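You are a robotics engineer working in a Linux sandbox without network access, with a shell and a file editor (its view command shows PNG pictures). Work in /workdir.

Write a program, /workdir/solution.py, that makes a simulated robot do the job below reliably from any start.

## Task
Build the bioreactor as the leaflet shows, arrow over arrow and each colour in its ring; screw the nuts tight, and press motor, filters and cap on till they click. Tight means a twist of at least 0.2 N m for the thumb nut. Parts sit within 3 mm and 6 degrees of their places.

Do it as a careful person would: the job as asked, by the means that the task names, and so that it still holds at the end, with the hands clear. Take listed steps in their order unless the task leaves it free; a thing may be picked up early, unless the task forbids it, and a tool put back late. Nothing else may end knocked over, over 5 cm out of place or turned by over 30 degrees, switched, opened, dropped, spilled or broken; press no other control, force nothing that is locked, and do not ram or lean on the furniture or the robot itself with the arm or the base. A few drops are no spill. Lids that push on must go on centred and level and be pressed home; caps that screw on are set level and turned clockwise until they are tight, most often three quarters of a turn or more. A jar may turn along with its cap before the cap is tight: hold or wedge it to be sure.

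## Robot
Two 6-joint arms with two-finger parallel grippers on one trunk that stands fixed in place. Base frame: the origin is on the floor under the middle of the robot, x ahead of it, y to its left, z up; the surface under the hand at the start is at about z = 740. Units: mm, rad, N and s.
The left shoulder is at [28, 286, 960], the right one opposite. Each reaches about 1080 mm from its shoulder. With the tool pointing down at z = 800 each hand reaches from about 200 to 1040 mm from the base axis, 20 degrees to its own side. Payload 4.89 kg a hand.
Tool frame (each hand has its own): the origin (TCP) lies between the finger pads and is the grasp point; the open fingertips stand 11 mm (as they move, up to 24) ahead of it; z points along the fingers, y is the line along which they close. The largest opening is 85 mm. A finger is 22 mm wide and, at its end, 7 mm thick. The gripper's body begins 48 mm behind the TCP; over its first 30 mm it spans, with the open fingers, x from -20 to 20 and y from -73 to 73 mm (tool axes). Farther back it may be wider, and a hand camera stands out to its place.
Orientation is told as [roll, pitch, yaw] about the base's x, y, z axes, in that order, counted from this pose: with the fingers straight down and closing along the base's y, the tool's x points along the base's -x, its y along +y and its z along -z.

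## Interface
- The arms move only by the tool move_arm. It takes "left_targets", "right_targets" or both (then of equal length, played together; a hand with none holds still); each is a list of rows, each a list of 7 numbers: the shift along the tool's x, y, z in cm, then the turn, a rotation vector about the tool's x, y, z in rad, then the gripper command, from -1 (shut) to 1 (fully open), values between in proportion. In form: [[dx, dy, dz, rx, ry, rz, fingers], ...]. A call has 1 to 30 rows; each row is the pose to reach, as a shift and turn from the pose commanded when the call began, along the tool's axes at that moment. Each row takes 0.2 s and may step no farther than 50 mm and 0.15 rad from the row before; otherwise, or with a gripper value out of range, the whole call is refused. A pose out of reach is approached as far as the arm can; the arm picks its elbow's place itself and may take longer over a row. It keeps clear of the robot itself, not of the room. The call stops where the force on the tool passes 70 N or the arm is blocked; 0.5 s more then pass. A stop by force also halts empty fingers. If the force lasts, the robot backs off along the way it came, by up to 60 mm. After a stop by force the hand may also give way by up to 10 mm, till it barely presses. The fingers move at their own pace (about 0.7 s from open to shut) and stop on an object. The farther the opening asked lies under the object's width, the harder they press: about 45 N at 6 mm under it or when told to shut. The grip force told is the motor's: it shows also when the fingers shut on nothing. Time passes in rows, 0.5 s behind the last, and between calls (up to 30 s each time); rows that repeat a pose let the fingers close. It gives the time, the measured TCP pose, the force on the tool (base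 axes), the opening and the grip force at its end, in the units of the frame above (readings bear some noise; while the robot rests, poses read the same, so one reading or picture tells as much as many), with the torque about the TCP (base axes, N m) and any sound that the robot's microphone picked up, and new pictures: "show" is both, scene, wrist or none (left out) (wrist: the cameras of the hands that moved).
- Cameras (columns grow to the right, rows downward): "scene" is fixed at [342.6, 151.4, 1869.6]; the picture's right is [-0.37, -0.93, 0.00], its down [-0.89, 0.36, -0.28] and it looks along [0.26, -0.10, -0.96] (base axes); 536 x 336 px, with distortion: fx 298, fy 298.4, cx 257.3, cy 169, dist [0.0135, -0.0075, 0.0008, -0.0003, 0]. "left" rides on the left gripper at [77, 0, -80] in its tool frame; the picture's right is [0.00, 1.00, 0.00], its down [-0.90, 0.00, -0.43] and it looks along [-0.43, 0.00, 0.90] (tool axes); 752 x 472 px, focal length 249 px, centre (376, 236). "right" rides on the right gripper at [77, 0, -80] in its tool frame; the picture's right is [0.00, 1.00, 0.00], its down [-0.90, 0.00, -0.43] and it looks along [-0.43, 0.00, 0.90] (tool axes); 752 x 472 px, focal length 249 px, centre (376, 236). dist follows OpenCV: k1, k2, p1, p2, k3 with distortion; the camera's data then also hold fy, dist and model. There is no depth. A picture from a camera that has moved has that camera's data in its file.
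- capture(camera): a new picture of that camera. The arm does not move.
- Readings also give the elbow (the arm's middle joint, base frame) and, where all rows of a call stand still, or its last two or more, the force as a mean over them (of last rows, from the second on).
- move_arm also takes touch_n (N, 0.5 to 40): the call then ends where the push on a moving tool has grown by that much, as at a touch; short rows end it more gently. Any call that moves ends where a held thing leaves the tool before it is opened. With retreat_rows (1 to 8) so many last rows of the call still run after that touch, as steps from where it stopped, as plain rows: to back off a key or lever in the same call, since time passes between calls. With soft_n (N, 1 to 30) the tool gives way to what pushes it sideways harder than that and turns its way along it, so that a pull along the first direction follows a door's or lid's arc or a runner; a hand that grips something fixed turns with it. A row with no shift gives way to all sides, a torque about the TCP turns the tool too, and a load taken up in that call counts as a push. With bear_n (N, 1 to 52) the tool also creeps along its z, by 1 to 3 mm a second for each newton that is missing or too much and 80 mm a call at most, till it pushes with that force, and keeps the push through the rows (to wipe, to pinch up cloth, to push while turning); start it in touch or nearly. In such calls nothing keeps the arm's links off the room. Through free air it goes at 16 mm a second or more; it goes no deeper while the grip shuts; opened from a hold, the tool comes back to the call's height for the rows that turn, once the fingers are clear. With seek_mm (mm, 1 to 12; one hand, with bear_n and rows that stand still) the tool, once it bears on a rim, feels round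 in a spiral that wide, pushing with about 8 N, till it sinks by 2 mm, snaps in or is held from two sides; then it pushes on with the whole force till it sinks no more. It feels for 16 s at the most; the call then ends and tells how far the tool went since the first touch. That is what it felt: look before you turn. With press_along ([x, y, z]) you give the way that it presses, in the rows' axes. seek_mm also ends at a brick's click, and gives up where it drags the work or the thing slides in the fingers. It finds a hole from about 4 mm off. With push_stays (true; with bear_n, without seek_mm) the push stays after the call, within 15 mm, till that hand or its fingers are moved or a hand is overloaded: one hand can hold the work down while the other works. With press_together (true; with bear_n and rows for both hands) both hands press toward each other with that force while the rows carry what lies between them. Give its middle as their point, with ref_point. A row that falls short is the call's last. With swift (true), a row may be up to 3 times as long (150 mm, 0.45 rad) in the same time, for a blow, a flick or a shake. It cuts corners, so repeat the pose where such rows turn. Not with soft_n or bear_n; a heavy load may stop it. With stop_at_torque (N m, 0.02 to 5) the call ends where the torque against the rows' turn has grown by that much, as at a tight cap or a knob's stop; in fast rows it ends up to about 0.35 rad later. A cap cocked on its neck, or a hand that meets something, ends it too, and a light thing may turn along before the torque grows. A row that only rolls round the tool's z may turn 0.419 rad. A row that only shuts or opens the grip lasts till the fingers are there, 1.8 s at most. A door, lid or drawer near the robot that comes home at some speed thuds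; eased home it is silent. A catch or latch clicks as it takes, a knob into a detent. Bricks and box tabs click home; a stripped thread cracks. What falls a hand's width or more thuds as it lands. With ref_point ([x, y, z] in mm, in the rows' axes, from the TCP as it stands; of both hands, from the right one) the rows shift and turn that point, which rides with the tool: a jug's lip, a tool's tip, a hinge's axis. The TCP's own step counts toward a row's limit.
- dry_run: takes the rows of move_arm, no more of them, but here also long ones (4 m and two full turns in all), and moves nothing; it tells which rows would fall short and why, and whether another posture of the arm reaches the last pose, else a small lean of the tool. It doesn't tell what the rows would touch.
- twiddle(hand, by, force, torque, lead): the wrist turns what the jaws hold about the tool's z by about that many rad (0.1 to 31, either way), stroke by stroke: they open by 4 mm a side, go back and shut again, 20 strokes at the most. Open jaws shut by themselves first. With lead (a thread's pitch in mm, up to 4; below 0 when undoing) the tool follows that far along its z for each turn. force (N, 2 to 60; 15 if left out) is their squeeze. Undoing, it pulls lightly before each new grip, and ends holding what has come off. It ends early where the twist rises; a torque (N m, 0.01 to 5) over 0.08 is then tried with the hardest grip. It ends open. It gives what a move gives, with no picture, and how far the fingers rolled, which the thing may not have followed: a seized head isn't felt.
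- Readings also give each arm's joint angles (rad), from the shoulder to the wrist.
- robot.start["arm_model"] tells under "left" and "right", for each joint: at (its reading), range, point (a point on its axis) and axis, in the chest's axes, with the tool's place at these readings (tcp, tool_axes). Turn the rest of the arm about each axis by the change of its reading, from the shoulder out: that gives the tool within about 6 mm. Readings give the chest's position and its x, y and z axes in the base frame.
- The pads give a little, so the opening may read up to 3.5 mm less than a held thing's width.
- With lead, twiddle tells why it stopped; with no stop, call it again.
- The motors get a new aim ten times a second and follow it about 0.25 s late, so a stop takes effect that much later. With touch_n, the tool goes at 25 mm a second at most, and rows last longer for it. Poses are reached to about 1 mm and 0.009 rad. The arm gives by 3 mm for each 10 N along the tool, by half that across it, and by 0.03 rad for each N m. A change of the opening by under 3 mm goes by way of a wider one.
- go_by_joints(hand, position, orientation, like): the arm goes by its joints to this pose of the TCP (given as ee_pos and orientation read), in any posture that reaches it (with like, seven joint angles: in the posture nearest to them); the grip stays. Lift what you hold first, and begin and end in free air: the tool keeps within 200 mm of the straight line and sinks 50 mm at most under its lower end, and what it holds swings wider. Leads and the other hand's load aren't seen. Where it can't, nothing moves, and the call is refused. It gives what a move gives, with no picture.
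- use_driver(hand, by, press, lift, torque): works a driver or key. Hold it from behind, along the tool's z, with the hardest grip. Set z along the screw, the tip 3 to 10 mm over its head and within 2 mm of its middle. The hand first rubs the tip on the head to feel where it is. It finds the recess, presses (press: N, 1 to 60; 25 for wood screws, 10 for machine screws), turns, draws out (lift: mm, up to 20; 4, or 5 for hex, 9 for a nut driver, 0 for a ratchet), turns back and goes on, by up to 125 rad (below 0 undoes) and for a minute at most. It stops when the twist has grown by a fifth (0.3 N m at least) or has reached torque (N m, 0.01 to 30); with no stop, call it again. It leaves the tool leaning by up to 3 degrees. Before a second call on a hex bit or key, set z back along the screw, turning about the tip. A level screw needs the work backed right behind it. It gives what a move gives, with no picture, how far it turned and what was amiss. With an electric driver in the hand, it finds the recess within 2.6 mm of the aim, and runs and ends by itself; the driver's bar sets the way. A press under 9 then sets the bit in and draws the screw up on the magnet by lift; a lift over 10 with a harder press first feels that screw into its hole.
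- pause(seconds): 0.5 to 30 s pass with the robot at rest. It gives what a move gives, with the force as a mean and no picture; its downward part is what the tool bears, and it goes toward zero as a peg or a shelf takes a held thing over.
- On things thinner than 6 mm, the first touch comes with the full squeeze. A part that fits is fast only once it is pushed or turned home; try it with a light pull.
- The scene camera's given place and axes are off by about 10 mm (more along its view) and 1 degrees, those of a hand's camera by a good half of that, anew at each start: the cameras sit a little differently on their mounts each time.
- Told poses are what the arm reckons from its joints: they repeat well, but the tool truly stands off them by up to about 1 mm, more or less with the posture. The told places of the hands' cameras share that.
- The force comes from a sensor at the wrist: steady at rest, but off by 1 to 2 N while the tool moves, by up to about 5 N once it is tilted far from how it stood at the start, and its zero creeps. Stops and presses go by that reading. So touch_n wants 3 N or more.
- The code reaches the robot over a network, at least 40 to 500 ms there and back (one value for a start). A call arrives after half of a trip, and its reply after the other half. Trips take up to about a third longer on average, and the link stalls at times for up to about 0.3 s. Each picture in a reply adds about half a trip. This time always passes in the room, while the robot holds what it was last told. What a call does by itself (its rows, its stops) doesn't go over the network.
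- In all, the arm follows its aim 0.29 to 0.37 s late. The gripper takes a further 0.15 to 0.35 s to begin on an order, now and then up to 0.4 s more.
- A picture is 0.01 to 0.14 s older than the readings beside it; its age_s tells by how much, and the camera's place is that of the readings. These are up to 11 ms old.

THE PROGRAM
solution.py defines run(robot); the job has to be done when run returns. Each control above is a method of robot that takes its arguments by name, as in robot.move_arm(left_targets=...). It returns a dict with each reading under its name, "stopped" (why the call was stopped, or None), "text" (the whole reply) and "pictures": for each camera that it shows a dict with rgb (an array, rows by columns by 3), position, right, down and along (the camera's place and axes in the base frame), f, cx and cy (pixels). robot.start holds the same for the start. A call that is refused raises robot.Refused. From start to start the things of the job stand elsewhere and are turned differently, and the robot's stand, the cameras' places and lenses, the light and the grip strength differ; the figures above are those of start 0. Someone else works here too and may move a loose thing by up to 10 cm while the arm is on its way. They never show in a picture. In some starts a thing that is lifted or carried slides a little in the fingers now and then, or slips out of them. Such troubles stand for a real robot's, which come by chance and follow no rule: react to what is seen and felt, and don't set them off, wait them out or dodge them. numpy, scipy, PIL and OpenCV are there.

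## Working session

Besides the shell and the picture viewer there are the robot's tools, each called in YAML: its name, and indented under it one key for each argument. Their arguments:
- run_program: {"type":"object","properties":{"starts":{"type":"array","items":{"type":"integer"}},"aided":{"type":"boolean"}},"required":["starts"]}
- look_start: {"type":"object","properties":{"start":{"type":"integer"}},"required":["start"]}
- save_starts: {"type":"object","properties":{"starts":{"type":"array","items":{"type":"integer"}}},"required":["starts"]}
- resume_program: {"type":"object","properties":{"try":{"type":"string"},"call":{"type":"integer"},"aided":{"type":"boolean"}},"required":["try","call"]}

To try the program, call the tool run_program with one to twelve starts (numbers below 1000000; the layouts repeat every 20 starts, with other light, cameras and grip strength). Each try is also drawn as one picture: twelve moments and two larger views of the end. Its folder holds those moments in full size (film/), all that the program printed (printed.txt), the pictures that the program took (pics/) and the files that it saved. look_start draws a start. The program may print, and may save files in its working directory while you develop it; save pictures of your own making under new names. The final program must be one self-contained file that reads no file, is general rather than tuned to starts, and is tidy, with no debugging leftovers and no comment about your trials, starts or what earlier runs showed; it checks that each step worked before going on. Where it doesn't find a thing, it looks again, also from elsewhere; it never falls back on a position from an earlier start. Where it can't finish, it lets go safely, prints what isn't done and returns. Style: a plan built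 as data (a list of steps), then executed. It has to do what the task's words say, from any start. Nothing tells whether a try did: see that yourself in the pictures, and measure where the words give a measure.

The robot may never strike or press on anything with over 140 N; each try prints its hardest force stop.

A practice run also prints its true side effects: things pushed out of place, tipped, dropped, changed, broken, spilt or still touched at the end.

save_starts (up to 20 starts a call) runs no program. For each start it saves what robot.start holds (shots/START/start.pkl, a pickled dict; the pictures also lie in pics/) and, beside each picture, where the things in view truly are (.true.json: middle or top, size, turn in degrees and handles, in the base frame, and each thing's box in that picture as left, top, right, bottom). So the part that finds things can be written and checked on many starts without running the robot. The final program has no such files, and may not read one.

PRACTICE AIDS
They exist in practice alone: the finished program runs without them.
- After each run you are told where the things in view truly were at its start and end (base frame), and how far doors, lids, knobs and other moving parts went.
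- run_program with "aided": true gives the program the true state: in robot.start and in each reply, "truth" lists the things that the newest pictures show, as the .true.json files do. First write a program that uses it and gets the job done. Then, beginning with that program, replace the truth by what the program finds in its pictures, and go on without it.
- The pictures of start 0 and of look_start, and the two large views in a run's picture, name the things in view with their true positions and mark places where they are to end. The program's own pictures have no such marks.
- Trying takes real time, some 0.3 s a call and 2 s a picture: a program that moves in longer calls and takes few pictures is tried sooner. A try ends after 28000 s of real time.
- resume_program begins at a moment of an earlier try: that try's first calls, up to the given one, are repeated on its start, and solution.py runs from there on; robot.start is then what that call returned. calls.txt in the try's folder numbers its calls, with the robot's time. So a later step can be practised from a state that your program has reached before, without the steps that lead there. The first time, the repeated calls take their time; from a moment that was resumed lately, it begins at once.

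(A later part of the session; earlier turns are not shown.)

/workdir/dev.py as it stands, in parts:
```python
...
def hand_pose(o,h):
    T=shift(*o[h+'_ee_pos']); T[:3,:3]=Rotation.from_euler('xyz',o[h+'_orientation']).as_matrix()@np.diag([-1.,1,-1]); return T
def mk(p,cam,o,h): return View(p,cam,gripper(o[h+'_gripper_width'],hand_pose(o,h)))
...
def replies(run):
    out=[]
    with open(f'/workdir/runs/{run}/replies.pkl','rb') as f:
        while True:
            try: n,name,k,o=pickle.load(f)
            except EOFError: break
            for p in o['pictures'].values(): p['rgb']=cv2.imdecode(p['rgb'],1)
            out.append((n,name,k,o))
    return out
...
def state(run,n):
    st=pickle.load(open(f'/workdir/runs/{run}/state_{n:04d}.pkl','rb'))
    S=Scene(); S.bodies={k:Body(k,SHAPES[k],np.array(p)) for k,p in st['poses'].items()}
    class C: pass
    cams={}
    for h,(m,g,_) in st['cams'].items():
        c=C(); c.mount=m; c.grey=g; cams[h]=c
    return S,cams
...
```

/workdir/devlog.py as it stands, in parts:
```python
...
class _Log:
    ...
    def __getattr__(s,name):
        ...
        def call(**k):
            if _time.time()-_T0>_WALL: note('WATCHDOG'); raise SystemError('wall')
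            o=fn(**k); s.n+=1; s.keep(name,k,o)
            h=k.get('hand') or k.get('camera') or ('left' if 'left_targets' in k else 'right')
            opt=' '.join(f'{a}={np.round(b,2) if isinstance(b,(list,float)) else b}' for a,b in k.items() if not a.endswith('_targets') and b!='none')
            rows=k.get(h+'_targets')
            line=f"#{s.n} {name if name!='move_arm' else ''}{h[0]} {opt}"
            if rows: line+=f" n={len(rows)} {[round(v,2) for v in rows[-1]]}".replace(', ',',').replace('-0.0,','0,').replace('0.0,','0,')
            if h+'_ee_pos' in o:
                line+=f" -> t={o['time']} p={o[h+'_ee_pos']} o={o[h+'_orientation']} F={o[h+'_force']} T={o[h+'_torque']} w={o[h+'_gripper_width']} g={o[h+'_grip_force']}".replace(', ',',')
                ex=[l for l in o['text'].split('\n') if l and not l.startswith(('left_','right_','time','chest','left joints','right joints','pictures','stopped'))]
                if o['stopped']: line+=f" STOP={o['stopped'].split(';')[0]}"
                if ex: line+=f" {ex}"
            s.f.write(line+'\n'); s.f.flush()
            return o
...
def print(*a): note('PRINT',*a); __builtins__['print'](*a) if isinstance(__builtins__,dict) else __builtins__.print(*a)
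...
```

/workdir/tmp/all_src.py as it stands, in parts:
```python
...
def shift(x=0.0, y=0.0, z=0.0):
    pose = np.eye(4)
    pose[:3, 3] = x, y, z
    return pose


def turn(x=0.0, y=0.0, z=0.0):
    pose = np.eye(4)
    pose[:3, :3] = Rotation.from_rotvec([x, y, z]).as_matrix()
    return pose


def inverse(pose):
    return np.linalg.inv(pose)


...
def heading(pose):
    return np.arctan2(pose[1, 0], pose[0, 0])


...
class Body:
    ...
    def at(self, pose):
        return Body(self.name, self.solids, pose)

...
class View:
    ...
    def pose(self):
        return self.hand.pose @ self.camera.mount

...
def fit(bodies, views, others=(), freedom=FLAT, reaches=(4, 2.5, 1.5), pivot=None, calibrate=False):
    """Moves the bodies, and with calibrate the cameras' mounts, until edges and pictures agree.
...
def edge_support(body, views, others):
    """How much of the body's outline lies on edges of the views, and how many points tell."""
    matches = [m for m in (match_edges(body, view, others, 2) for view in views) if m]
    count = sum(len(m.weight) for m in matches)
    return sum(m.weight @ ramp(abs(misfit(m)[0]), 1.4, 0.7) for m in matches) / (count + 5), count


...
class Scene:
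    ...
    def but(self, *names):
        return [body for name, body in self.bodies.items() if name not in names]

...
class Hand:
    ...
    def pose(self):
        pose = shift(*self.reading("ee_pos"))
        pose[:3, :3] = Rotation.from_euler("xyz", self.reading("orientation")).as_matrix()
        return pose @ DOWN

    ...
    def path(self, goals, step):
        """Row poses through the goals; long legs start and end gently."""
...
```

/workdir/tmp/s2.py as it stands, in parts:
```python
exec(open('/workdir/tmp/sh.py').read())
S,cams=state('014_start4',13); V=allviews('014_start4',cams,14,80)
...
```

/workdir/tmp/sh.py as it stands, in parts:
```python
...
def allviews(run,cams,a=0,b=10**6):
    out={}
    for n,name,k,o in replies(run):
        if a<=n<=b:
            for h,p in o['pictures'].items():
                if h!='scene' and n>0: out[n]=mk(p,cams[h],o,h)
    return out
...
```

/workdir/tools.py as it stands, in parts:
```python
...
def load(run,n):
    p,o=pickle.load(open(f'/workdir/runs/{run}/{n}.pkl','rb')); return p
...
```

```bash
cd /workdir && ./lg 014_start3 "step head plate" "step stirrer" | grep -v "confirm" | sed -E 's/ n=[0-9]+ \[[^]]*\]//' | cut -c1-210 | head -120
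```

```text
 >> step head plate left 3.7 pitch 0
#38 l P -> t=134.2 p=[832.9,287.5,819.1] o=[-0.005,-0.004,-0.122] F=[0.1,-0.2,0.4] Tz=0.0 w=56.1 g=0.0
 >> refit head plate 0.6 [ 0.48 0.39 -0. ] 0.0019
#39 l P touch_n=5 -> t=136.8 p=[832.3,287.4,775.8] o=[0.004,0.002,-0.122] F=[0.5,-0.2,-0.3] Tz=0.01 w=56.1 g=0.0
 >> refit head plate 0.52 [ 0.41 0.29 -0. ] 0.0025
#40 l -> t=139.3 p=[832.2,287.7,775.9] o=[0.004,0.0,-0.124] F=[0.5,-0.2,0.6] Tz=-0.04 w=43.2 g=31.2
#41 l -> t=140.6 p=[832.6,287.4,800.6] o=[0.004,0.002,-0.122] F=[0.1,0.2,-3.7] Tz=0.0 w=43.2 g=30.3
#42 l P -> t=144.7 p=[828.6,14.0,929.5] o=[0.0,-0.002,-0.065] F=[0.6,-0.1,-4.3] Tz=0.0 w=42.5 g=28.5
 >> in hand 0.40 [-0.1 -0. -0. ] [-0. -0.001 -0.006] 0.40 [-0.2 -0.1 -0.2] [ 0.003 -0.011 -0.004]
 >> refit stand 0.68 [ 0.46 0.23 -0. ] -0.0002
#43 l P -> t=147.0 p=[828.3,13.5,919.9] o=[0.0,0.0,-0.073] F=[0.2,0.2,-4.3] Tz=0.01 w=42.5 g=28.7
 >> in hand 0.38 [-0.1 -0. -0. ] [-0. -0. -0.003] 0.48 [0.1 0.4 1.9] [ 0.001 -0. -0.048]
 >> refit stand 0.7 [ 0.12 -0.47 -0. ] -0.0
#44 l touch_n=5 -> t=149.1 p=[828.9,13.4,916.6] o=[-0.004,0.009,-0.073] F=[0.2,0.3,-3.7] Tz=0.0 w=42.5 g=28.6
#45 l touch_n=5 -> t=150.2 p=[828.9,13.3,916.3] o=[0.005,0.005,-0.073] F=[0.3,0.3,-3.4] Tz=0.0 w=42.5 g=28.8
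#46 l touch_n=5 -> t=151.6 p=[828.1,12.8,913.8] o=[-0.006,0.002,-0.073] F=[0.4,-1.0,-1.7] Tz=0.02 w=42.5 g=28.5 STOP=4 touch
 >> lowered [-0.54 -0.43 21.07] [-0.006 -0.001 0.002]
#47 l bear_n=2.5 -> t=158.3 p=[827.7,13.2,913.6] o=[-0.002,0.0,-0.075] F=[0.7,-0.3,-0.9] Tz=-0.03 w=42.5 g=28.1
#48 l touch_n=5 -> t=159.4 p=[828.4,12.9,913.6] o=[-0.002,0.002,-0.073] F=[0.9,0.1,-1.7] Tz=0.01 w=42.5 g=28.2 STOP=3 touch
 >> lowered [-0.24 -0.33 20.87] [-0.002 -0.001 0.002]
#49 l P -> t=160.6 p=[829.2,13.8,928.2] o=[0.0,0.002,-0.073] F=[0.4,0.1,-4.4] Tz=-0.01 w=42.5 g=28.3
 >> in hand 0.37 [-0.2 -0.1 -0. ] [ 0. -0. -0.006] 0.37 [-2.8 -0. 3.9] [ 0.003 -0.133 -0.02 ]
 >> refit stand 0.7 [-0.1 0.62 -0. ] 0.0004
#50 l P -> t=162.8 p=[828.7,12.9,920.3] o=[-0.002,0.002,-0.082] F=[0.3,0.1,-4.1] Tz=0.02 w=42.5 g=28.6
 >> in hand 0.37 [-0.1 0.1 0. ] [-0. -0. 0.] 0.42 [0.2 0.2 2.1] [ 0.015 -0. -0.039]
 >> refit stand 0.68 [-0.2 -0.78 -0. ] -0.0004
#51 l touch_n=5 -> t=164.9 p=[828.3,13.4,918.5] o=[0.004,0.008,-0.082] F=[0.6,0.1,-4.0] Tz=0.02 w=42.5 g=28.4
#52 l touch_n=5 -> t=166.2 p=[828.1,13.2,913.7] o=[-0.002,0.002,-0.082] F=[0.1,-0.1,-3.8] Tz=0.0 w=42.5 g=28.5
#53 l touch_n=5 -> t=167.7 p=[827.8,12.4,913.7] o=[-0.002,0.002,-0.082] F=[-0.1,0.3,-2.2] Tz=0.0 w=42.5 g=28.7 STOP=4 touch
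 >> lowered [-0.31 -0.69 20.97] [-0.002 -0.001 -0.002]
#54 l bear_n=2.5 -> t=174.4 p=[827.4,12.7,913.8] o=[-0.002,0.002,-0.082] F=[0.3,0.3,-3.1] Tz=0.0 w=42.5 g=28.7
#55 l touch_n=5 -> t=175.5 p=[827.8,13.2,913.9] o=[-0.002,0.002,-0.08] F=[-0.6,0.9,-2.0] Tz=-0.03 w=42.5 g=27.9 STOP=3 touch
 >> lowered [-0.31 0.11 21.17] [-0.002 -0.001 0. ]
#56 l P -> t=176.6 p=[828.4,13.6,928.3] o=[-0.002,0.002,-0.082] F=[0.5,0.2,-4.1] Tz=0.01 w=42.5 g=28.4
 >> in hand 0.34 [-0. -0. 0.1] [ 0. -0. -0.002] 0.38 [0.3 0.2 2.2] [ 0.016 0.004 -0.034]
 >> refit stand 0.64 [-0.14 0.1 -0. ] -0.0004
#57 l P -> t=178.8 p=[827.9,12.7,919.7] o=[0.003,0.009,-0.072] F=[0.8,0.3,-3.4] Tz=0.02 w=42.5 g=28.5
 >> in hand 0.34 [-0.1 0. 0. ] [0. 0. 0.001] 0.45 [0.1 0.3 1.9] [ 0.01 -0.007 -0.045]
 >> refit stand 0.69 [ 0.31 0.2 -0. ] -0.0004
#58 l touch_n=5 -> t=181.0 p=[828.5,13.4,917.0] o=[-0.002,0.003,-0.082] F=[0.2,0.1,-3.9] Tz=0.01 w=42.5 g=28.1
#59 l touch_n=5 -> t=182.1 p=[828.2,13.9,915.3] o=[0.005,0.0,-0.089] F=[0.1,0.4,-3.7] Tz=0.01 w=42.5 g=28.6
#60 l touch_n=5 -> t=183.8 p=[827.8,13.1,913.7] o=[-0.002,0.004,-0.08] F=[1.1,-0.6,-3.0] Tz=0.01 w=42.5 g=28.4 STOP=5 touch
 >> lowered [-0.39 -0.32 20.88] [-0.002 0.001 0.002]
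#61 l bear_n=2.5 -> t=190.5 p=[827.7,13.4,913.7] o=[-0.002,0.004,-0.082] F=[-1.2,0.8,0.4] Tz=0.01 w=42.5 g=28.3
#62 l touch_n=5 -> t=191.7 p=[828.1,13.2,913.7] o=[-0.002,0.005,-0.082] F=[0.0,0.2,-2.3] Tz=-0.01 w=42.5 g=28.4 STOP=3 touch
 >> lowered [-0.09 -0.22 20.88] [-0.002 0.002 0. ]
#63 l P -> t=192.8 p=[828.4,13.2,928.7] o=[-0.002,0.005,-0.082] F=[0.5,0.8,-4.8] Tz=0.0 w=42.5 g=28.1
 >> PRINT head plate: the head plate does not go in
#64 l -> t=196.9 p=[831.4,289.1,801.7] o=[0.002,0.005,-0.14] F=[0.8,0.4,-4.1] Tz=0.02 w=42.5 g=28.3
#65 l touch_n=5 -> t=198.6 p=[832.1,287.5,790.3] o=[0.002,0.005,-0.14] F=[0.5,0.2,-3.9] Tz=0.01 w=42.5 g=29.1
#66 l touch_n=5 -> t=199.7 p=[832.1,287.8,787.6] o=[-0.002,-0.004,-0.131] F=[0.5,0.4,-4.6] Tz=0.01 w=42.5 g=28.9
#67 l touch_n=5 -> t=202.9 p=[832.0,288.1,776.5] o=[0.0,0.005,-0.14] F=[0.5,0.4,-2.5] Tz=0.04 w=42.5 g=28.1 STOP=13 touch
 >> lowered [0.05 0.08 0.67] [-0. 0.002 -0.002]
#68 l -> t=204.2 p=[832.0,288.1,776.5] o=[0.0,0.005,-0.14] F=[0.6,0.3,0.1] Tz=0.01 w=48.3 g=0.1
#69 l P -> t=206.1 p=[831.7,288.4,831.7] o=[0.0,0.005,-0.14] F=[0.3,0.5,-0.1] Tz=0.0 w=48.3 g=0.0
 >> STATE 69 survey cpu 42 wall 338
 >> locate head plate [(0.25), (0.67)] [831.6 288.1 740. ] 0
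 >> locate condenser [(0.58)] [ 872.2 -365.8 832. ] 0
 >> locate sparger [(0.56)] [ 826.7 -423.3 764. ] 0
 >> STATE 83 head plate cpu 47 wall 403
 >> step head plate left 3.7 pitch 0
#84 l P -> t=263.9 p=[832.2,288.3,820.2] o=[0.0,0.0,-0.054] F=[0.2,0.6,0.0] Tz=0.02 w=56.4 g=0.0
 >> refit head plate 0.6 [ 0.14 -0.11 -0. ] 0.0022
#85 l P touch_n=5 -> t=266.7 p=[831.9,288.2,776.2] o=[0.0,0.0,-0.054] F=[0.4,0.0,0.1] Tz=0.01 w=56.4 g=0.0
 >> refit head plate 0.53 [ 0.63 -0.31 -0. ] 0.0021
#86 l -> t=268.9 p=[831.8,288.0,776.4] o=[-0.002,-0.002,-0.054] F=[0.6,0.2,-0.5] Tz=-0.02 w=43.2 g=30.8
#87 l -> t=270.2 p=[831.1,288.2,801.0] o=[-0.002,0.0,-0.054] F=[0.9,0.6,-4.7] Tz=-0.01 w=43.2 g=30.6
#88 l P -> t=274.2 p=[828.6,11.9,928.5] o=[0.002,0.002,-0.061] F=[-0.3,0.5,-3.8] Tz=0.0 w=42.5 g=28.7
 >> in hand 0.38 [-0.1 -0. 0. ] [-0. -0. -0.002] 0.38 [0.1 0. 2. ] [ 0.018 0.001 -0.023]
 >> refit stand 0.67 [ 0.43 0.47 -0. ] -0.0005
#89 l P -> t=276.2 p=[828.2,13.5,921.0] o=[-0.002,-0.007,-0.07] F=[0.7,0.5,-4.6] Tz=0.0 w=42.5 g=28.5
 >> in hand 0.37 [ 0. -0. 0.] [-0. -0. 0.] 0.46 [0.1 0.5 2.1] [-0.003 -0.004 -0.048]
 >> refit stand 0.7 [ 0.19 0.03 -0. ] -0.0015
#90 l touch_n=5 -> t=278.4 p=[828.6,13.6,916.3] o=[0.002,0.002,-0.07] F=[1.2,-0.3,-4.6] Tz=0.01 w=42.5 g=28.3
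#91 l touch_n=5 -> t=279.6 p=[828.2,13.0,915.9] o=[0.002,0.002,-0.07] F=[0.2,-0.6,-4.1] Tz=0.0 w=42.5 g=28.6
#92 l touch_n=5 -> t=280.9 p=[828.8,12.6,914.2] o=[0.002,0.002,-0.061] F=[0.2,0.4,-1.8] Tz=0.01 w=42.5 g=28.6 STOP=4 touch
 >> lowered [ 0.49 -0.57 20.96] [0.002 0.001 0.008]
#93 l bear_n=2.5 -> t=287.6 p=[828.1,12.6,914.0] o=[-0.002,0.003,-0.061] F=[0.6,0.5,-2.6] Tz=-0.02 w=42.5 g=28.8
#94 l touch_n=5 -> t=288.8 p=[828.5,13.0,914.0] o=[-0.001,0.002,-0.068] F=[0.4,-0.4,-2.9] Tz=0.03 w=42.5 g=28.2 STOP=3 touch
 >> lowered [ 0.19 -0.17 20.76] [-0.001 0.001 0.001]
#95 l P -> t=289.9 p=[828.0,13.6,928.7] o=[-0.002,0.004,-0.07] F=[0.2,0.1,-5.0] Tz=-0.01 w=42.5 g=28.4
 >> in hand 0.35 [-0.2 -0.1 -0. ] [ 0. -0. -0.005] 0.38 [-0.1 0. 0.9] [-0.001 -0.001 -0.009]
 >> refit stand 0.69 [-0.16 -0.23 -0. ] -0.0
#96 l P -> t=292.0 p=[829.2,13.5,921.2] o=[0.007,-0.002,-0.079] F=[0.0,0.1,-3.5] Tz=0.01 w=42.5 g=28.9
 >> in hand 0.36 [-0.1 -0. 0. ] [ 0.001 -0. -0.003] 0.40 [-0. 0.1 0.9] [-0.002 -0.001 -0.006]
 >> refit stand 0.71 [ 0.31 0.69 -0. ] -0.0007
#97 l touch_n=5 -> t=294.3 p=[827.2,13.5,916.9] o=[-0.005,-0.005,-0.078] F=[0.3,0.8,-3.7] Tz=0.01 w=42.5 g=28.2
#98 l touch_n=5 -> t=295.4 p=[828.6,13.7,915.6] o=[-0.002,0.003,-0.077] F=[0.2,-0.1,-4.2] Tz=0.0 w=42.5 g=28.7
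#99 l touch_n=5 -> t=296.9 p=[828.7,13.9,914.0] o=[-0.002,0.003,-0.079] F=[-0.8,-0.6,-1.8] Tz=0.04 w=42.5 g=28.3 STOP=5 touch
 >> lowered [ 0.45 0.12 20.78] [-0.002 0.002 -0.001]
#100 l bear_n=2.5 -> t=303.7 p=[828.5,13.8,914.1] o=[0.002,0.005,-0.072] F=[-0.2,-0.1,-2.6] Tz=0.02 w=42.5 g=28.9
#101 l touch_n=5 -> t=305.0 p=[828.8,13.8,914.1] o=[0.002,0.005,-0.081] F=[0.8,-0.2,-2.2] Tz=0.03 w=42.5 g=28.8 STOP=3 touch
 >> lowered [ 0.55 0.02 20.88] [ 0.002 0.003 -0.003]
#102 l P -> t=306.1 p=[828.3,14.2,929.2] o=[0.003,0.005,-0.081] F=[-0.2,0.1,-4.7] Tz=-0.02 w=42.5 g=28.4
 >> in hand 0.37 [-0.1 0.1 0. ] [-0. -0.001 -0.001] 0.40 [-0. 0.1 1. ] [ 0.002 -0.001 -0.005]
 >> refit stand 0.69 [-0.02 -0.3 -0. ] 0.0008
#103 l P -> t=308.2 p=[828.1,12.9,920.0] o=[-0.002,-0.002,-0.08] F=[0.3,0.0,-4.1] Tz=0.0 w=42.5 g=28.4
 >> in hand 0.39 [-0. 0.1 0. ] [-0.001 -0. -0.005] 0.41 [-0. 0.1 0.5] [-0.001 0.002 -0.006]
 >> refit stand 0.7 [ 0.06 -0.51 -0. ] 0.0012
#104 l touch_n=5 -> t=310.2 p=[828.4,13.1,918.0] o=[-0.002,-0.002,-0.08] F=[0.5,-0.2,-3.9] Tz=0.01 w=42.5 g=28.1
#105 l touch_n=5 -> t=311.3 p=[827.9,12.2,914.8] o=[0.003,0.007,-0.08] F=[0.7,-0.2,-4.3] Tz=0.01 w=42.5 g=28.2
#106 l touch_n=5 -> t=312.9 p=[828.8,13.0,914.2] o=[0.004,0.005,-0.08] F=[-1.2,-0.3,-1.3] Tz=0.05 w=42.5 g=28.5 STOP=5 touch
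 >> lowered [ 0.57 0.22 20.9 ] [0.005 0.002 0.001]
#107 l bear_n=2.5 -> t=319.6 p=[828.1,13.6,914.2] o=[-0.002,0.002,-0.08] F=[-0.2,0.1,-2.9] Tz=0.02 w=42.5 g=28.5
#108 l touch_n=5 -> t=321.0 p=[828.4,12.8,914.2] o=[-0.002,0.002,-0.08] F=[-0.2,0.6,-1.7] Tz=0.03 w=42.5 g=28.3 STOP=4 touch
 >> lowered [ 0.17 0.02 20.9 ] [-0.002 -0. 0.001]
#109 l P -> t=322.1 p=[828.5,12.8,928.6] o=[-0.002,0.002,-0.08] F=[0.0,-0.2,-5.0] Tz=-0.02 w=42.5 g=29.0
 >> PRINT head plate: the head plate does not go in
#110 l -> t=326.2 p=[832.4,288.2,802.2] o=[0.005,0.004,-0.074] F=[-0.3,0.6,-3.7] Tz=0.02 w=42.5 g=28.4
#111 l touch_n=5 -> t=328.0 p=[831.4,287.8,791.1] o=[-0.003,0.002,-0.066] F=[0.4,-0.1,-4.1] Tz=0.02 w=42.5 g=28.5
#112 l touch_n=5 -> t=329.1 p=[831.5,288.1,788.3] o=[-0.003,0.002,-0.066] F=[0.1,0.0,-3.5] Tz=0.01 w=42.5 g=28.5
#113 l touch_n=5 -> t=332.2 p=[831.7,287.8,777.1] o=[0.0,0.009,-0.075] F=[-0.1,-0.1,-1.6] Tz=0.03 w=42.5 g=28.9 STOP=13 touch
 >> lowered [ 0.12 -0.05 0.8 ] [ 0.001 0.006 -0.006]
#114 l -> t=333.9 p=[831.0,287.1,776.9] o=[0.007,0.005,-0.075] F=[-0.1,-0.5,-0.3] Tz=0.0 w=48.3 g=0.1
#115 l P -> t=335.8 p=[831.1,287.8,832.2] o=[0.007,0.005,-0.074] F=[-0.3,0.3,-0.4] Tz=-0.01 w=48.3 g=0.1
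 >> STATE 115 survey cpu 54 wall 552
 >> locate head plate [(0.24), (0.69)] [831.4 287.9 740. ] 0
 >> locate condenser [(0.56)] [ 871.7 -366. 832. ] 0
 >> locate sparger [(0.57)] [ 826.8 -423.8 764. ] 0
 >> STATE 129 head plate cpu 60 wall 611
```

```bash
cd /workdir && cat > tmp/s3.py <<'EOF'
exec(open('/workdir/tmp/sh.py').read())
import re
for run in sorted(os.listdir('runs')):
    if not os.path.exists(f'runs/{run}/replies.pkl') or run<'009': continue
    sts=sorted(glob.glob(f'runs/{run}/state_*.pkl'))
    R=None
    for f in sts:
        st=pickle.load(open(f,'rb'))
        if st['part']!='head plate': continue
        R=R or replies(run); n=st['n']; S,cams=state(run,n)
        rr=[r for r in R if n<r[0]<n+9 and r[2]]
        seq=[]
        for m,name,k,o in rr:
            h='left' if 'left_targets' in k else 'right'
            if o[h+'_grip_force']>5 and 38<o[h+'_gripper_width']<47: seq.append((m,h,o))
        if not seq or 'head plate' not in S.bodies: continue
        m,h,o=seq[0]; T=hand_pose(o,h); held=inverse(T)@S['head plate'].pose
        yv=(inverse(S['head plate'].pose)@T)[:3,1]; ang=np.degrees(np.arctan2(yv[1],yv[0]))%180
        out=''
        for m,h,o in seq:
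            if o['pictures']:
                v=mk(o['pictures'][h],cams[h],o,h); res=[]
                for yaw,dz in product(np.arange(-0.24,0.25,0.03),(0,3)):
                    b=S['head plate'].at(v.hand.pose@held@shift(z=-dz)@turn(z=yaw))
                    fit([b],[v],S.but('head plate'),np.array([0.5,0.5,2,0.005,0.005,0.03]),(5,3,2,1.5))
                    P=inverse(v.hand.pose@held)@b.pose
                    res.append((round(edge_support(b,[v],S.but('head plate'))[0],2),round(np.degrees(heading(P)),1),P[:3,3].round(1)))
                res.sort(key=lambda e:-e[0]); out+=f' | {res[0]} next {[r[:2] for r in res if abs(r[1]-res[0][1])>1][0]}'
        print(run,n,'closing dir',round(ang,1),[o[h+'_gripper_width'] for m,h,o in seq],'g',seq[0][2][h+'_grip_force'],out.replace('np.float64',''))
EOF
python3 tmp/s3.py
```

```text
010_start0 62 closing dir 149.8 [44.0, 44.0] g 44.5 
011_start0 83 closing dir 150.1 [44.0, 44.0, 44.0, 44.0, 44.0, 44.0] g 44.8  | ((0.72), (-0.2), array([-0.3, -0.2, -4.6])) next ((0.49), (-1.6)) | ((0.7), (-0.2), array([-0.3, -0.2, -4.6])) next ((0.48), (-1.7))
012_start0 100 closing dir 100.2 [43.2, 43.2, 43.2, 43.2, 43.2] g 44.2  | ((0.69), (-0.1), array([-0.1, -0.4, -0.3])) next ((0.44), (3.7)) | ((0.7), (-0.1), array([-0.1, -0.4, -0.3])) next ((0.43), (4.1))
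013_start1 32 closing dir 139.7 [43.2, 43.2, 43.2, 43.2, 43.2, 42.9] g 30.7  | ((0.65), (0.1), array([-0. ,  0.4, -0.7])) next ((0.44), (-1.6)) | ((0.65), (0.1), array([-0. ,  0.4, -0.7])) next ((0.44), (-1.6))
013_start2 30 closing dir 170.1 [43.0, 43.0] g 43.2 
013_start2 51 closing dir 169.9 [43.0, 43.0, 43.0, 43.0, 43.0] g 43.1  | ((0.64), (0.2), array([-0.1,  0.7, -1.5])) next ((0.42), (-1.4)) | ((0.65), (0.2), array([-0.1,  0.8, -1.5])) next ((0.43), (-1.4))
013_start5 13 closing dir 169.8 [43.1, 43.1, 43.1, 43.1, 43.1] g 38.6  | ((0.62), (0.5), array([-0. ,  1. , -1.6])) next ((0.35), (-4.8)) | ((0.64), (0.5), array([-0. ,  1. , -1.5])) next ((0.35), (-2.5))
014_start0 93 closing dir 109.9 [43.2, 43.2, 43.2, 43.2, 43.2] g 44.0  | ((0.71), (0.5), array([ 0.2,  0.4, -1.1])) next ((0.4), (-4.1)) | ((0.7), (0.5), array([ 0.2,  0.4, -1.2])) next ((0.39), (4.5))
014_start10 73 closing dir 150.1 [44.0, 44.0, 44.0, 44.0, 44.0] g 25.4  | ((0.65), (-0.1), array([-1.1, -0.4, -1.5])) next ((0.45), (1.3)) | ((0.64), (-0.1), array([-1.1, -0.4, -1.5])) next ((0.44), (-1.2))
014_start3 37 closing dir 169.9 [43.2, 43.2, 42.5, 42.5, 42.5, 42.5] g 31.2  | ((0.68), (4.2), array([-0.1,  0.6, -2.2])) next ((0.41), (1.8)) | ((0.66), (4.2), array([-0. ,  0.6, -2. ])) next ((0.39), (8.3))
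014_start3 83 closing dir 169.9 [43.2, 43.2, 42.5, 42.5, 42.5, 42.5] g 30.8  | ((0.68), (4.4), array([ 0.4,  0.8, -2. ])) next ((0.4), (7.7)) | ((0.69), (4.4), array([ 0.5,  0.8, -2.1])) next ((0.41), (8.1))
014_start3 129 closing dir 159.6 [43.2, 43.2, 43.2, 43.2, 43.2, 43.2] g 31.3  | ((0.67), (-1.5), array([ 1. ,  0.7, -1.6])) next ((0.45), (2.2)) | ((0.69), (-1.7), array([ 0.9,  0.6, -1.6])) next ((0.5), (-0.3))
```

```bash
cd /workdir && sed -i 's/^    print(l\[:290\])/    l=re.sub(r" n=\\d+ \\[[^]]*\\]","",l) if "-v" not in sys.argv else l\n    l=re.sub(r" ?,? ?.stops so far[^\\]]*","",l)\n    print(l[:230])/' lg && ./lg 014_start3 "step oxygen" "step acid" | grep -v "confirm" | head -75
```

```text
 >> step oxygen probe right 10.2 pitch 0
#166 r P -> t=494.2 p=[821.5,-324.1,943.2] o=[0.005,0.0,-0.817] F=[-0.1,0.7,0.0] Tz=0.03 w=27.5 g=0.1
 >> refit oxygen probe 0.75 [-0.31 -0.46 -0. ] 0.6981
#167 r P touch_n=5 -> t=497.4 p=[821.1,-323.8,885.9] o=[-0.003,-0.002,-0.817] F=[0.5,0.9,0.2] Tz=0.03 w=27.5 g=0.1
 >> refit oxygen probe 0.68 [-0.29 -0.35 -0. ] 0.6981
#168 r -> t=499.0 p=[821.1,-323.8,886.0] o=[-0.003,-0.002,-0.817] F=[0.2,1.1,0.3] Tz=0.02 w=16.0 g=30.8
#169 r -> t=501.7 p=[821.3,-324.1,980.1] o=[-0.003,-0.002,-0.817] F=[-0.4,0.2,-1.1] Tz=0.0 w=16.0 g=30.9
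#170 r P -> t=506.7 p=[798.1,-9.4,1003.6] o=[0.005,0.002,0.625] F=[-0.2,0.5,-0.6] Tz=0.02 w=16.0 g=30.6
 >> in hand 0.49 [ 0. -0.1 0. ] [ 0. -0. -0.] 0.61 [-6.6 -0.1 -0.5] [-0. -0.065 -0.001]
 >> refit head plate 0.73 [-0.67 -0.09 -0. ] 0.0035
#171 r P -> t=508.5 p=[799.1,-8.8,992.6] o=[-0.003,0.063,0.63] F=[-0.1,0.5,-0.4] Tz=0.02 w=16.0 g=31.1
 >> in hand 0.67 [-0. -0. -0.] [ 0. -0. -0.] 0.68 [ 1.2 -0. -0.3] [ 0. 0.012 -0. ]
 >> refit head plate 0.71 [-0.06 -0.23 -0. ] 0.0017
#172 r touch_n=5 -> t=510.0 p=[799.1,-8.8,990.7] o=[-0.003,0.063,0.63] F=[0.2,0.5,0.0] Tz=0.02 w=16.0 g=31.0
#173 r touch_n=5 -> t=511.1 p=[797.9,-9.4,988.0] o=[0.006,0.061,0.63] F=[0.5,0.2,-0.3] Tz=0.02 w=16.0 g=30.8
#174 r touch_n=5 -> t=512.7 p=[799.0,-9.0,986.7] o=[0.004,0.061,0.63] F=[0.1,0.1,0.1] Tz=0.01 w=16.0 g=31.2 STOP=5 touch
 >> lowered [ 0.33 0.12 79.51] [ 0.004 0.001 -0.001]
#175 r bear_n=8 seek_mm=3 -> t=530.0 p=[800.0,-6.5,984.5] o=[-0.005,0.061,0.618] F=[0.1,0.1,7.0] Tz=0.02 w=15.6 g=31.0 ['the right tool went since the first touch: [1.1, 2.6, -2.3]']
 >> sought [ 1.33 2.62 77.31]
#176 r P -> t=531.3 p=[800.1,-6.5,997.3] o=[0.0,0.063,0.634] F=[-0.2,0.2,-0.6] Tz=0.0 w=15.6 g=31.0
 >> in hand 0.45 [-0.2 -0. -0. ] [ 0. -0. 0.] 0.62 [ 1.8 -0.7 -1.6] [ 0.008 0.017 -0. ]
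 >> refit head plate 0.78 [ 0.08 0.29 -0. ] -0.0003
#177 r P -> t=532.8 p=[798.2,-9.4,991.7] o=[0.007,0.047,0.625] F=[0.0,0.3,-0.7] Tz=0.02 w=15.6 g=30.8
 >> in hand 0.68 [-0.1 -0. -0. ] [ 0. 0. -0.] 0.68 [ 1.1 -0.1 -0.6] [0.001 0.011 0. ]
 >> refit head plate 0.75 [-0.12 -0.34 -0. ] -0.0006
#178 r touch_n=5 -> t=534.3 p=[798.8,-9.5,989.5] o=[0.007,0.047,0.634] F=[0.4,0.8,-0.4] Tz=0.02 w=15.6 g=31.0
#179 r touch_n=5 -> t=535.4 p=[798.9,-9.3,987.4] o=[0.007,0.047,0.625] F=[0.3,0.7,-0.7] Tz=0.03 w=15.6 g=30.6
#180 r touch_n=5 -> t=537.1 p=[797.8,-9.6,984.7] o=[0.009,0.04,0.633] F=[0.4,0.4,0.5] Tz=0.02 w=15.6 g=31.1 STOP=6 touch
 >> lowered [-0.6 -0.11 79.14] [ 0.004 -0.004 0.004]
#181 r bear_n=8 seek_mm=4 -> t=554.4 p=[798.1,-9.5,982.8] o=[0.007,0.04,0.64] F=[0.2,0.2,6.8] Tz=0.01 w=15.6 g=31.0 ['the right tool went since the first touch: [0.4, 0.0, -2.0]']
 >> sought [-0.3 -0.01 77.24]
#182 r P -> t=555.7 p=[797.5,-10.4,996.0] o=[0.007,0.04,0.632] F=[0.0,0.6,-0.6] Tz=0.0 w=15.6 g=30.9
 >> in hand 0.53 [ 0.1 -0. 0. ] [ 0. 0. -0.] 0.61 [ 2.4 -0.1 -1.6] [0.001 0.024 0. ]
 >> refit head plate 0.75 [-0.43 0.26 -0. ] -0.0006
#183 r P -> t=557.0 p=[797.5,-8.8,991.6] o=[0.004,0.047,0.623] F=[0.0,0.3,-0.7] Tz=0.03 w=15.6 g=30.9
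 >> in hand 0.53 [ 0.1 -0. 0. ] [ 0. 0. -0.] 0.63 [ 1.3 -0.1 -1.9] [0.001 0.012 0. ]
 >> refit head plate 0.75 [ 0.19 0.19 -0. ] -0.0009
#184 r touch_n=5 -> t=558.5 p=[799.0,-8.6,989.2] o=[0.017,0.044,0.632] F=[0.0,0.1,-0.6] Tz=0.02 w=15.6 g=30.9
#185 r touch_n=5 -> t=559.6 p=[797.4,-9.2,986.9] o=[0.005,0.049,0.623] F=[0.2,0.0,-0.4] Tz=0.02 w=15.6 g=31.0
#186 r touch_n=5 -> t=561.9 p=[798.5,-8.7,983.0] o=[0.007,0.042,0.63] F=[0.6,0.4,0.3] Tz=0.03 w=15.6 g=31.3 STOP=7 touch
 >> lowered [ 0.3 0.22 77.43] [ 0.001 -0.003 0.002]
#187 r bear_n=8 seek_mm=5 -> t=579.2 p=[793.8,-9.5,981.4] o=[-0.002,0.044,0.612] F=[0.5,-2.5,6.2] Tz=0.03 w=15.6 g=30.6 ['the right tool went since the first touch: [-5.0, -0.7, -1.5]']
 >> sought [-4.4 -0.58 75.83]
#188 r P -> t=580.5 p=[792.4,-9.0,995.4] o=[0.009,0.043,0.613] F=[0.1,0.0,-1.3] Tz=-0.01 w=15.6 g=30.8
 >> PRINT oxygen probe: the oxygen probe does not go in
#189 r -> t=585.5 p=[820.3,-324.0,978.2] o=[0.011,0.042,-0.825] F=[0.2,0.0,-1.0] Tz=0.04 w=15.6 g=30.6
#190 r touch_n=5 -> t=587.2 p=[820.9,-324.9,966.9] o=[0.009,0.051,-0.817] F=[0.4,-0.1,-1.0] Tz=0.03 w=15.6 g=30.5
#191 r touch_n=5 -> t=588.6 p=[822.0,-323.9,963.8] o=[0.002,0.04,-0.817] F=[0.1,0.0,-0.7] Tz=0.03 w=15.6 g=30.9
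#192 r touch_n=5 -> t=595.3 p=[821.5,-324.3,880.5] o=[0.008,0.051,-0.817] F=[0.1,0.1,-0.7] Tz=0.04 w=15.6 g=31.0
#193 r touch_n=5 -> t=596.8 p=[821.5,-324.3,880.3] o=[0.008,0.051,-0.817] F=[0.1,0.0,0.3] Tz=0.04 w=15.6 g=31.2 STOP=5 touch
 >> lowered [-0.01 0.13 -3.27] [0.004 0.004 0.001]
#194 r -> t=598.1 p=[821.5,-324.3,880.3] o=[0.008,0.051,-0.817] F=[0.1,0.1,0.0] Tz=0.04 w=21.8 g=0.1
#195 r P -> t=600.0 p=[821.4,-324.1,935.2] o=[0.008,0.051,-0.817] F=[0.0,0.2,-0.6] Tz=0.02 w=21.8 g=0.0
 >> STATE 195 survey cpu 71 wall 983
 >> locate oxygen probe [(0.27), (0.77)] [ 821.4 -324.1 768. ] 0
 >> locate sparger [(0.23), (0.57)] [ 826.9 -423.6 764. ] 0
 >> STATE 208 oxygen probe cpu 75 wall 1032
 >> step oxygen probe right 10.1 pitch 0
#210 r P -> t=654.4 p=[820.3,-322.8,943.2] o=[0.0,0.003,-0.815] F=[-0.4,0.4,0.1] Tz=0.02 w=27.5 g=0.1
 >> refit oxygen probe 0.73 [ 0.15 -0.4 -0. ] 0.6981
#211 r P touch_n=5 -> t=657.6 p=[821.8,-324.8,886.6] o=[0.0,0.002,-0.815] F=[-0.2,0.3,-0.2] Tz=0.03 w=27.5 g=0.1
 >> refit oxygen probe 0.7 [ 0.21 -0.76 -0. ] 0.6981
#212 r -> t=659.3 p=[821.8,-324.8,886.6] o=[0.0,0.002,-0.815] F=[-0.6,0.1,-0.3] Tz=0.03 w=15.6 g=30.4
#213 r -> t=662.0 p=[821.1,-324.6,980.9] o=[0.0,0.002,-0.815] F=[-0.4,0.0,-1.3] Tz=0.01 w=15.6 g=30.8
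#214 r P -> t=666.9 p=[799.4,-9.5,1002.1] o=[-0.002,0.003,0.627] F=[-0.2,0.1,-0.8] Tz=0.02 w=15.6 g=31.1
 >> in hand 0.49 [ 0. -0.1 0. ] [ 0. -0. -0.] 0.64 [-6.5 -1.1 -0.2] [ 0.01 -0.064 0. ]
 >> refit head plate 0.72 [-0.38 0.31 -0. ] 0.0044
#215 r P -> t=668.5 p=[798.6,-9.3,994.4] o=[0.012,0.063,0.644] F=[0.3,-0.1,-1.0] Tz=0.03 w=15.6 g=30.9
 >> in hand 0.68 [ 0. 0. -0.] [ 0. 0. -0.] 0.67 [ 0.6 0. -0.3] [0. 0.005 0.002]
 >> refit head plate 0.7 [-0.28 -0.16 -0. ] -0.0055
#216 r touch_n=5 -> t=670.1 p=[797.2,-9.7,992.0] o=[0.009,0.07,0.635] F=[0.0,-0.1,-0.8] Tz=0.03 w=15.6 g=31.3
#217 r touch_n=5 -> t=671.2 p=[798.1,-8.6,989.9] o=[0.012,0.061,0.635] F=[-0.3,0.4,-0.8] Tz=0.02 w=15.6 g=30.7
#218 r touch_n=5 -> t=673.0 p=[798.5,-9.8,987.2] o=[0.009,0.07,0.635] F=[-0.5,-0.1,0.0] Tz=0.03 w=15.6 g=31.1 STOP=6 touch
 >> lowered [ 0.58 -0.56 79.19] [-0.004 0.003 0.001]
#219 r bear_n=8 seek_mm=3 -> t=690.3 p=[800.6,-10.5,984.6] o=[0.014,0.065,0.611] F=[0.0,2.3,6.3] Tz=0.01 w=15.6 g=30.6 ['the right tool went since the first touch: [2.5, -0.6, -2.4]']
```

```bash
cd /workdir && ./lg 014_start10 "step temper" | grep -v "confirm" | head -60
```

```text
 >> step temperature probe right 9.5 pitch 12
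#291 r P -> t=906.0 p=[827.1,-417.4,945.3] o=[-0.002,-0.206,0.725] F=[-1.1,0.3,0.4] Tz=-0.03 w=28.0 g=0.0
 >> refit temperature probe 0.83 [ 0.37 0.23 -0. ] 2.2689
#292 r P touch_n=5 -> t=909.6 p=[829.2,-416.5,886.9] o=[0.006,-0.213,0.723] F=[-0.1,0.5,0.0] Tz=-0.02 w=28.0 g=0.0
 >> refit temperature probe 0.68 [ 0.4 0.36 -0. ] 2.2689
#293 r -> t=911.5 p=[829.2,-416.5,887.0] o=[0.004,-0.213,0.723] F=[-0.6,0.2,0.5] Tz=-0.02 w=16.0 g=26.3
#294 r -> t=914.4 p=[828.8,-416.5,981.3] o=[0.004,-0.213,0.723] F=[-0.7,0.6,-0.4] Tz=-0.05 w=16.0 g=25.6
#295 r P -> t=919.5 p=[819.2,27.1,1001.9] o=[0.003,-0.208,1.551] F=[-0.3,0.6,-0.2] Tz=-0.01 w=16.0 g=26.0
 >> in hand 0.69 [-0.6 -0.1 0.1] [ 0. -0. -0.] 0.82 [-9.2 -0.3 2.4] [ 0.003 -0.09 -0.001]
 >> refit head plate 0.73 [ 0.31 0.33 -0. ] -0.0026
#296 r P -> t=921.2 p=[820.1,28.2,996.2] o=[-0.002,-0.124,1.554] F=[-0.3,0.1,-0.2] Tz=0.0 w=16.0 g=25.9
 >> in hand 0.81 [0. 0.1 0. ] [-0.001 0. 0. ] 0.82 [0.4 0.2 0. ] [-0.002 0.004 0. ]
 >> refit head plate 0.74 [-0.1 0.04 -0. ] 0.0018
#297 r touch_n=5 -> t=922.9 p=[820.9,27.8,993.2] o=[0.009,-0.126,1.543] F=[-0.4,0.5,-0.7] Tz=-0.01 w=16.0 g=25.5
#298 r touch_n=5 -> t=924.4 p=[820.6,28.2,990.9] o=[0.0,-0.124,1.543] F=[-0.6,0.4,-0.4] Tz=-0.01 w=16.0 g=25.9
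#299 r touch_n=5 -> t=926.3 p=[820.2,28.6,987.2] o=[0.0,-0.122,1.553] F=[-0.3,0.5,0.6] Tz=-0.01 w=16.0 g=24.9 STOP=6 touch
 >> lowered [-0.22 0.35 77.54] [-0.001 -0.002 0.004]
#300 r bear_n=8 seek_mm=3 -> t=943.7 p=[821.7,27.4,981.0] o=[-0.005,-0.124,1.545] F=[-0.4,1.4,0.9] Tz=-0.01 w=15.5 g=25.9 STOP=1 it sank and bears again, or is held from two sides ['the right tool went since the first touch: [1.9,
 >> sought [ 1.28 -0.85 71.34]
#301 r P -> t=945.1 p=[822.1,27.6,1004.3] o=[-0.005,-0.124,1.545] F=[-0.6,0.1,-0.4] Tz=-0.03 w=15.5 g=25.6
 >> in hand 0.58 [-0. 0.2 0. ] [-0.001 0. 0. ] 0.77 [ 1.6 0.6 -2.5] [-0.006 0.019 0.001]
 >> refit head plate 0.77 [-0.02 -0.02 -0. ] -0.0008
#302 r P -> t=947.0 p=[820.5,28.0,993.4] o=[0.0,-0.141,1.545] F=[-0.6,0.6,0.1] Tz=-0.01 w=15.5 g=25.5
 >> in hand 0.77 [-0. -0.1 0. ] [ 0. -0. -0.] 0.77 [ 0.5 -0.2 -0. ] [0.001 0.006 0. ]
 >> refit head plate 0.77 [ 0.03 -0.17 -0. ] 0.0006
#303 r touch_n=5 -> t=948.7 p=[820.4,27.8,990.9] o=[-0.009,-0.138,1.555] F=[-0.5,0.1,0.1] Tz=0.0 w=15.5 g=26.1
#304 r touch_n=5 -> t=950.0 p=[819.5,27.1,988.6] o=[-0.002,-0.15,1.545] F=[-0.6,0.1,-0.5] Tz=-0.02 w=15.5 g=25.5
#305 r touch_n=5 -> t=952.2 p=[820.2,28.0,985.3] o=[0.0,-0.141,1.553] F=[-0.6,0.4,0.8] Tz=-0.01 w=15.5 g=25.5 STOP=7 touch
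 >> lowered [-0.05 0.3 77.92] [-0.001 0.003 0.004]
#306 r bear_n=8 seek_mm=4 -> t=969.6 p=[819.5,28.8,979.0] o=[0.002,-0.149,1.554] F=[2.2,0.2,8.0] Tz=0.03 w=16.0 g=25.5 ['the right tool went since the first touch: [-0.4, 0.9, -6.3]']
 >> sought [-0.75 1.1 71.62]
#307 r P -> t=971.1 p=[819.2,29.5,997.8] o=[0.016,-0.15,1.552] F=[-0.2,0.1,-0.5] Tz=-0.03 w=16.0 g=26.2
 >> in hand 0.35 [-0.2 -0.5 0. ] [ 0.001 0. -0. ] 0.76 [ 2.7 -1.6 -2.5] [ 0.016 0.032 -0.003]
 >> refit head plate 0.74 [-0.03 0.17 -0. ] 0.0015
#308 r P -> t=972.8 p=[820.6,27.4,991.8] o=[0.009,-0.174,1.545] F=[-1.1,0.7,0.1] Tz=-0.04 w=16.0 g=25.9
 >> in hand 0.75 [-0. -0. 0.] [ 0. 0. -0.] 0.77 [ 3.9 -0.2 -1.4] [ 0.002 0.043 -0. ]
 >> refit head plate 0.74 [-0.09 -0.14 -0. ] -0.0011
#309 r touch_n=5 -> t=974.5 p=[820.3,26.9,989.0] o=[0.009,-0.174,1.545] F=[-0.7,0.5,0.1] Tz=0.0 w=15.5 g=25.8
#310 r touch_n=5 -> t=975.7 p=[820.0,27.2,986.8] o=[0.017,-0.176,1.543] F=[-0.5,0.5,-0.2] Tz=0.0 w=15.5 g=26.4
#311 r touch_n=5 -> t=978.2 p=[820.2,27.2,979.0] o=[0.019,-0.17,1.552] F=[-0.2,0.6,0.2] Tz=0.01 w=15.5 g=25.3 STOP=9 touch
 >> lowered [-0.17 0.17 73.6 ] [-0.004 0.005 0.007]
#312 r bear_n=8 seek_mm=5 -> t=995.6 p=[821.3,21.9,977.5] o=[0.015,-0.175,1.552] F=[-0.5,1.6,6.0] Tz=-0.01 w=16.0 g=26.0 ['the right tool went since the first touch: [1.4, -5.3, -1.4]']
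 >> sought [ 0.93 -5.13 72.1 ]
#313 r P -> t=997.1 p=[821.7,21.2,995.4] o=[0.017,-0.169,1.552] F=[-1.1,0.9,-0.2] Tz=-0.02 w=16.0 g=25.6
 >> PRINT temperature probe: the temperature probe does not go in
#314 r -> t=1002.4 p=[830.2,-416.8,976.4] o=[0.016,-0.181,0.726] F=[-0.6,0.1,0.1] Tz=-0.02 w=16.0 g=25.3
#315 r touch_n=5 -> t=1003.9 p=[829.1,-416.4,967.4] o=[0.012,-0.173,0.717] F=[-1.2,0.4,0.1] Tz=-0.02 w=16.0 g=25.9
#316 r touch_n=5 -> t=1005.1 p=[830.0,-416.7,965.5] o=[0.012,-0.173,0.717] F=[-1.2,0.4,-0.1] Tz=-0.01 w=16.0 g=26.1
#317 r touch_n=5 -> t=1007.2 p=[829.1,-416.2,961.2] o=[0.011,-0.173,0.726] F=[-0.6,0.3,1.0] Tz=-0.03 w=16.0 g=26.2 STOP=7 touch
 >> lowered [-0.34 0.21 77.79] [-0.003 -0.001 0.004]
#318 r bear_n=8 seek_mm=4 -> t=1024.6 p=[828.9,-416.4,959.0] o=[0.016,-0.18,0.709] F=[0.1,1.6,8.4] Tz=-0.03 w=15.5 g=26.2 ['the right tool went since the first touch: [-0.2, 0.0, -2.1]']
#319 r -> t=1026.9 p=[828.9,-416.5,959.2] o=[0.015,-0.18,0.71] F=[-0.7,0.6,0.1] Tz=-0.03 w=21.5 g=0.0
#320 r P -> t=1029.0 p=[828.7,-416.3,1009.7] o=[0.01,-0.171,0.728] F=[-0.9,0.1,-0.3] Tz=-0.04 w=21.5 g=0.1
 >> STATE 320 survey cpu 79 wall 2345
 >> locate temperature probe [(0.25), (0.35), (0.38)] [835.3 -38.3 826.5] 59
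 >> locate sparger [(0.19), (0.58)] [ 833. -464.7 764. ] 0
 >> locate temperature probe [(0.21), (0.35), (0.32)] [ 832.7 -413.8 768. ] 0
 >> locate temperature probe [(0.27), (0.35), (0.39)] [ 868.4 -417.2 963.1] 160
 >> STATE 359 temperature probe cpu 95 wall 2514
 >> PRINT temperature probe: the temperature probe is nowhere to be seen
```

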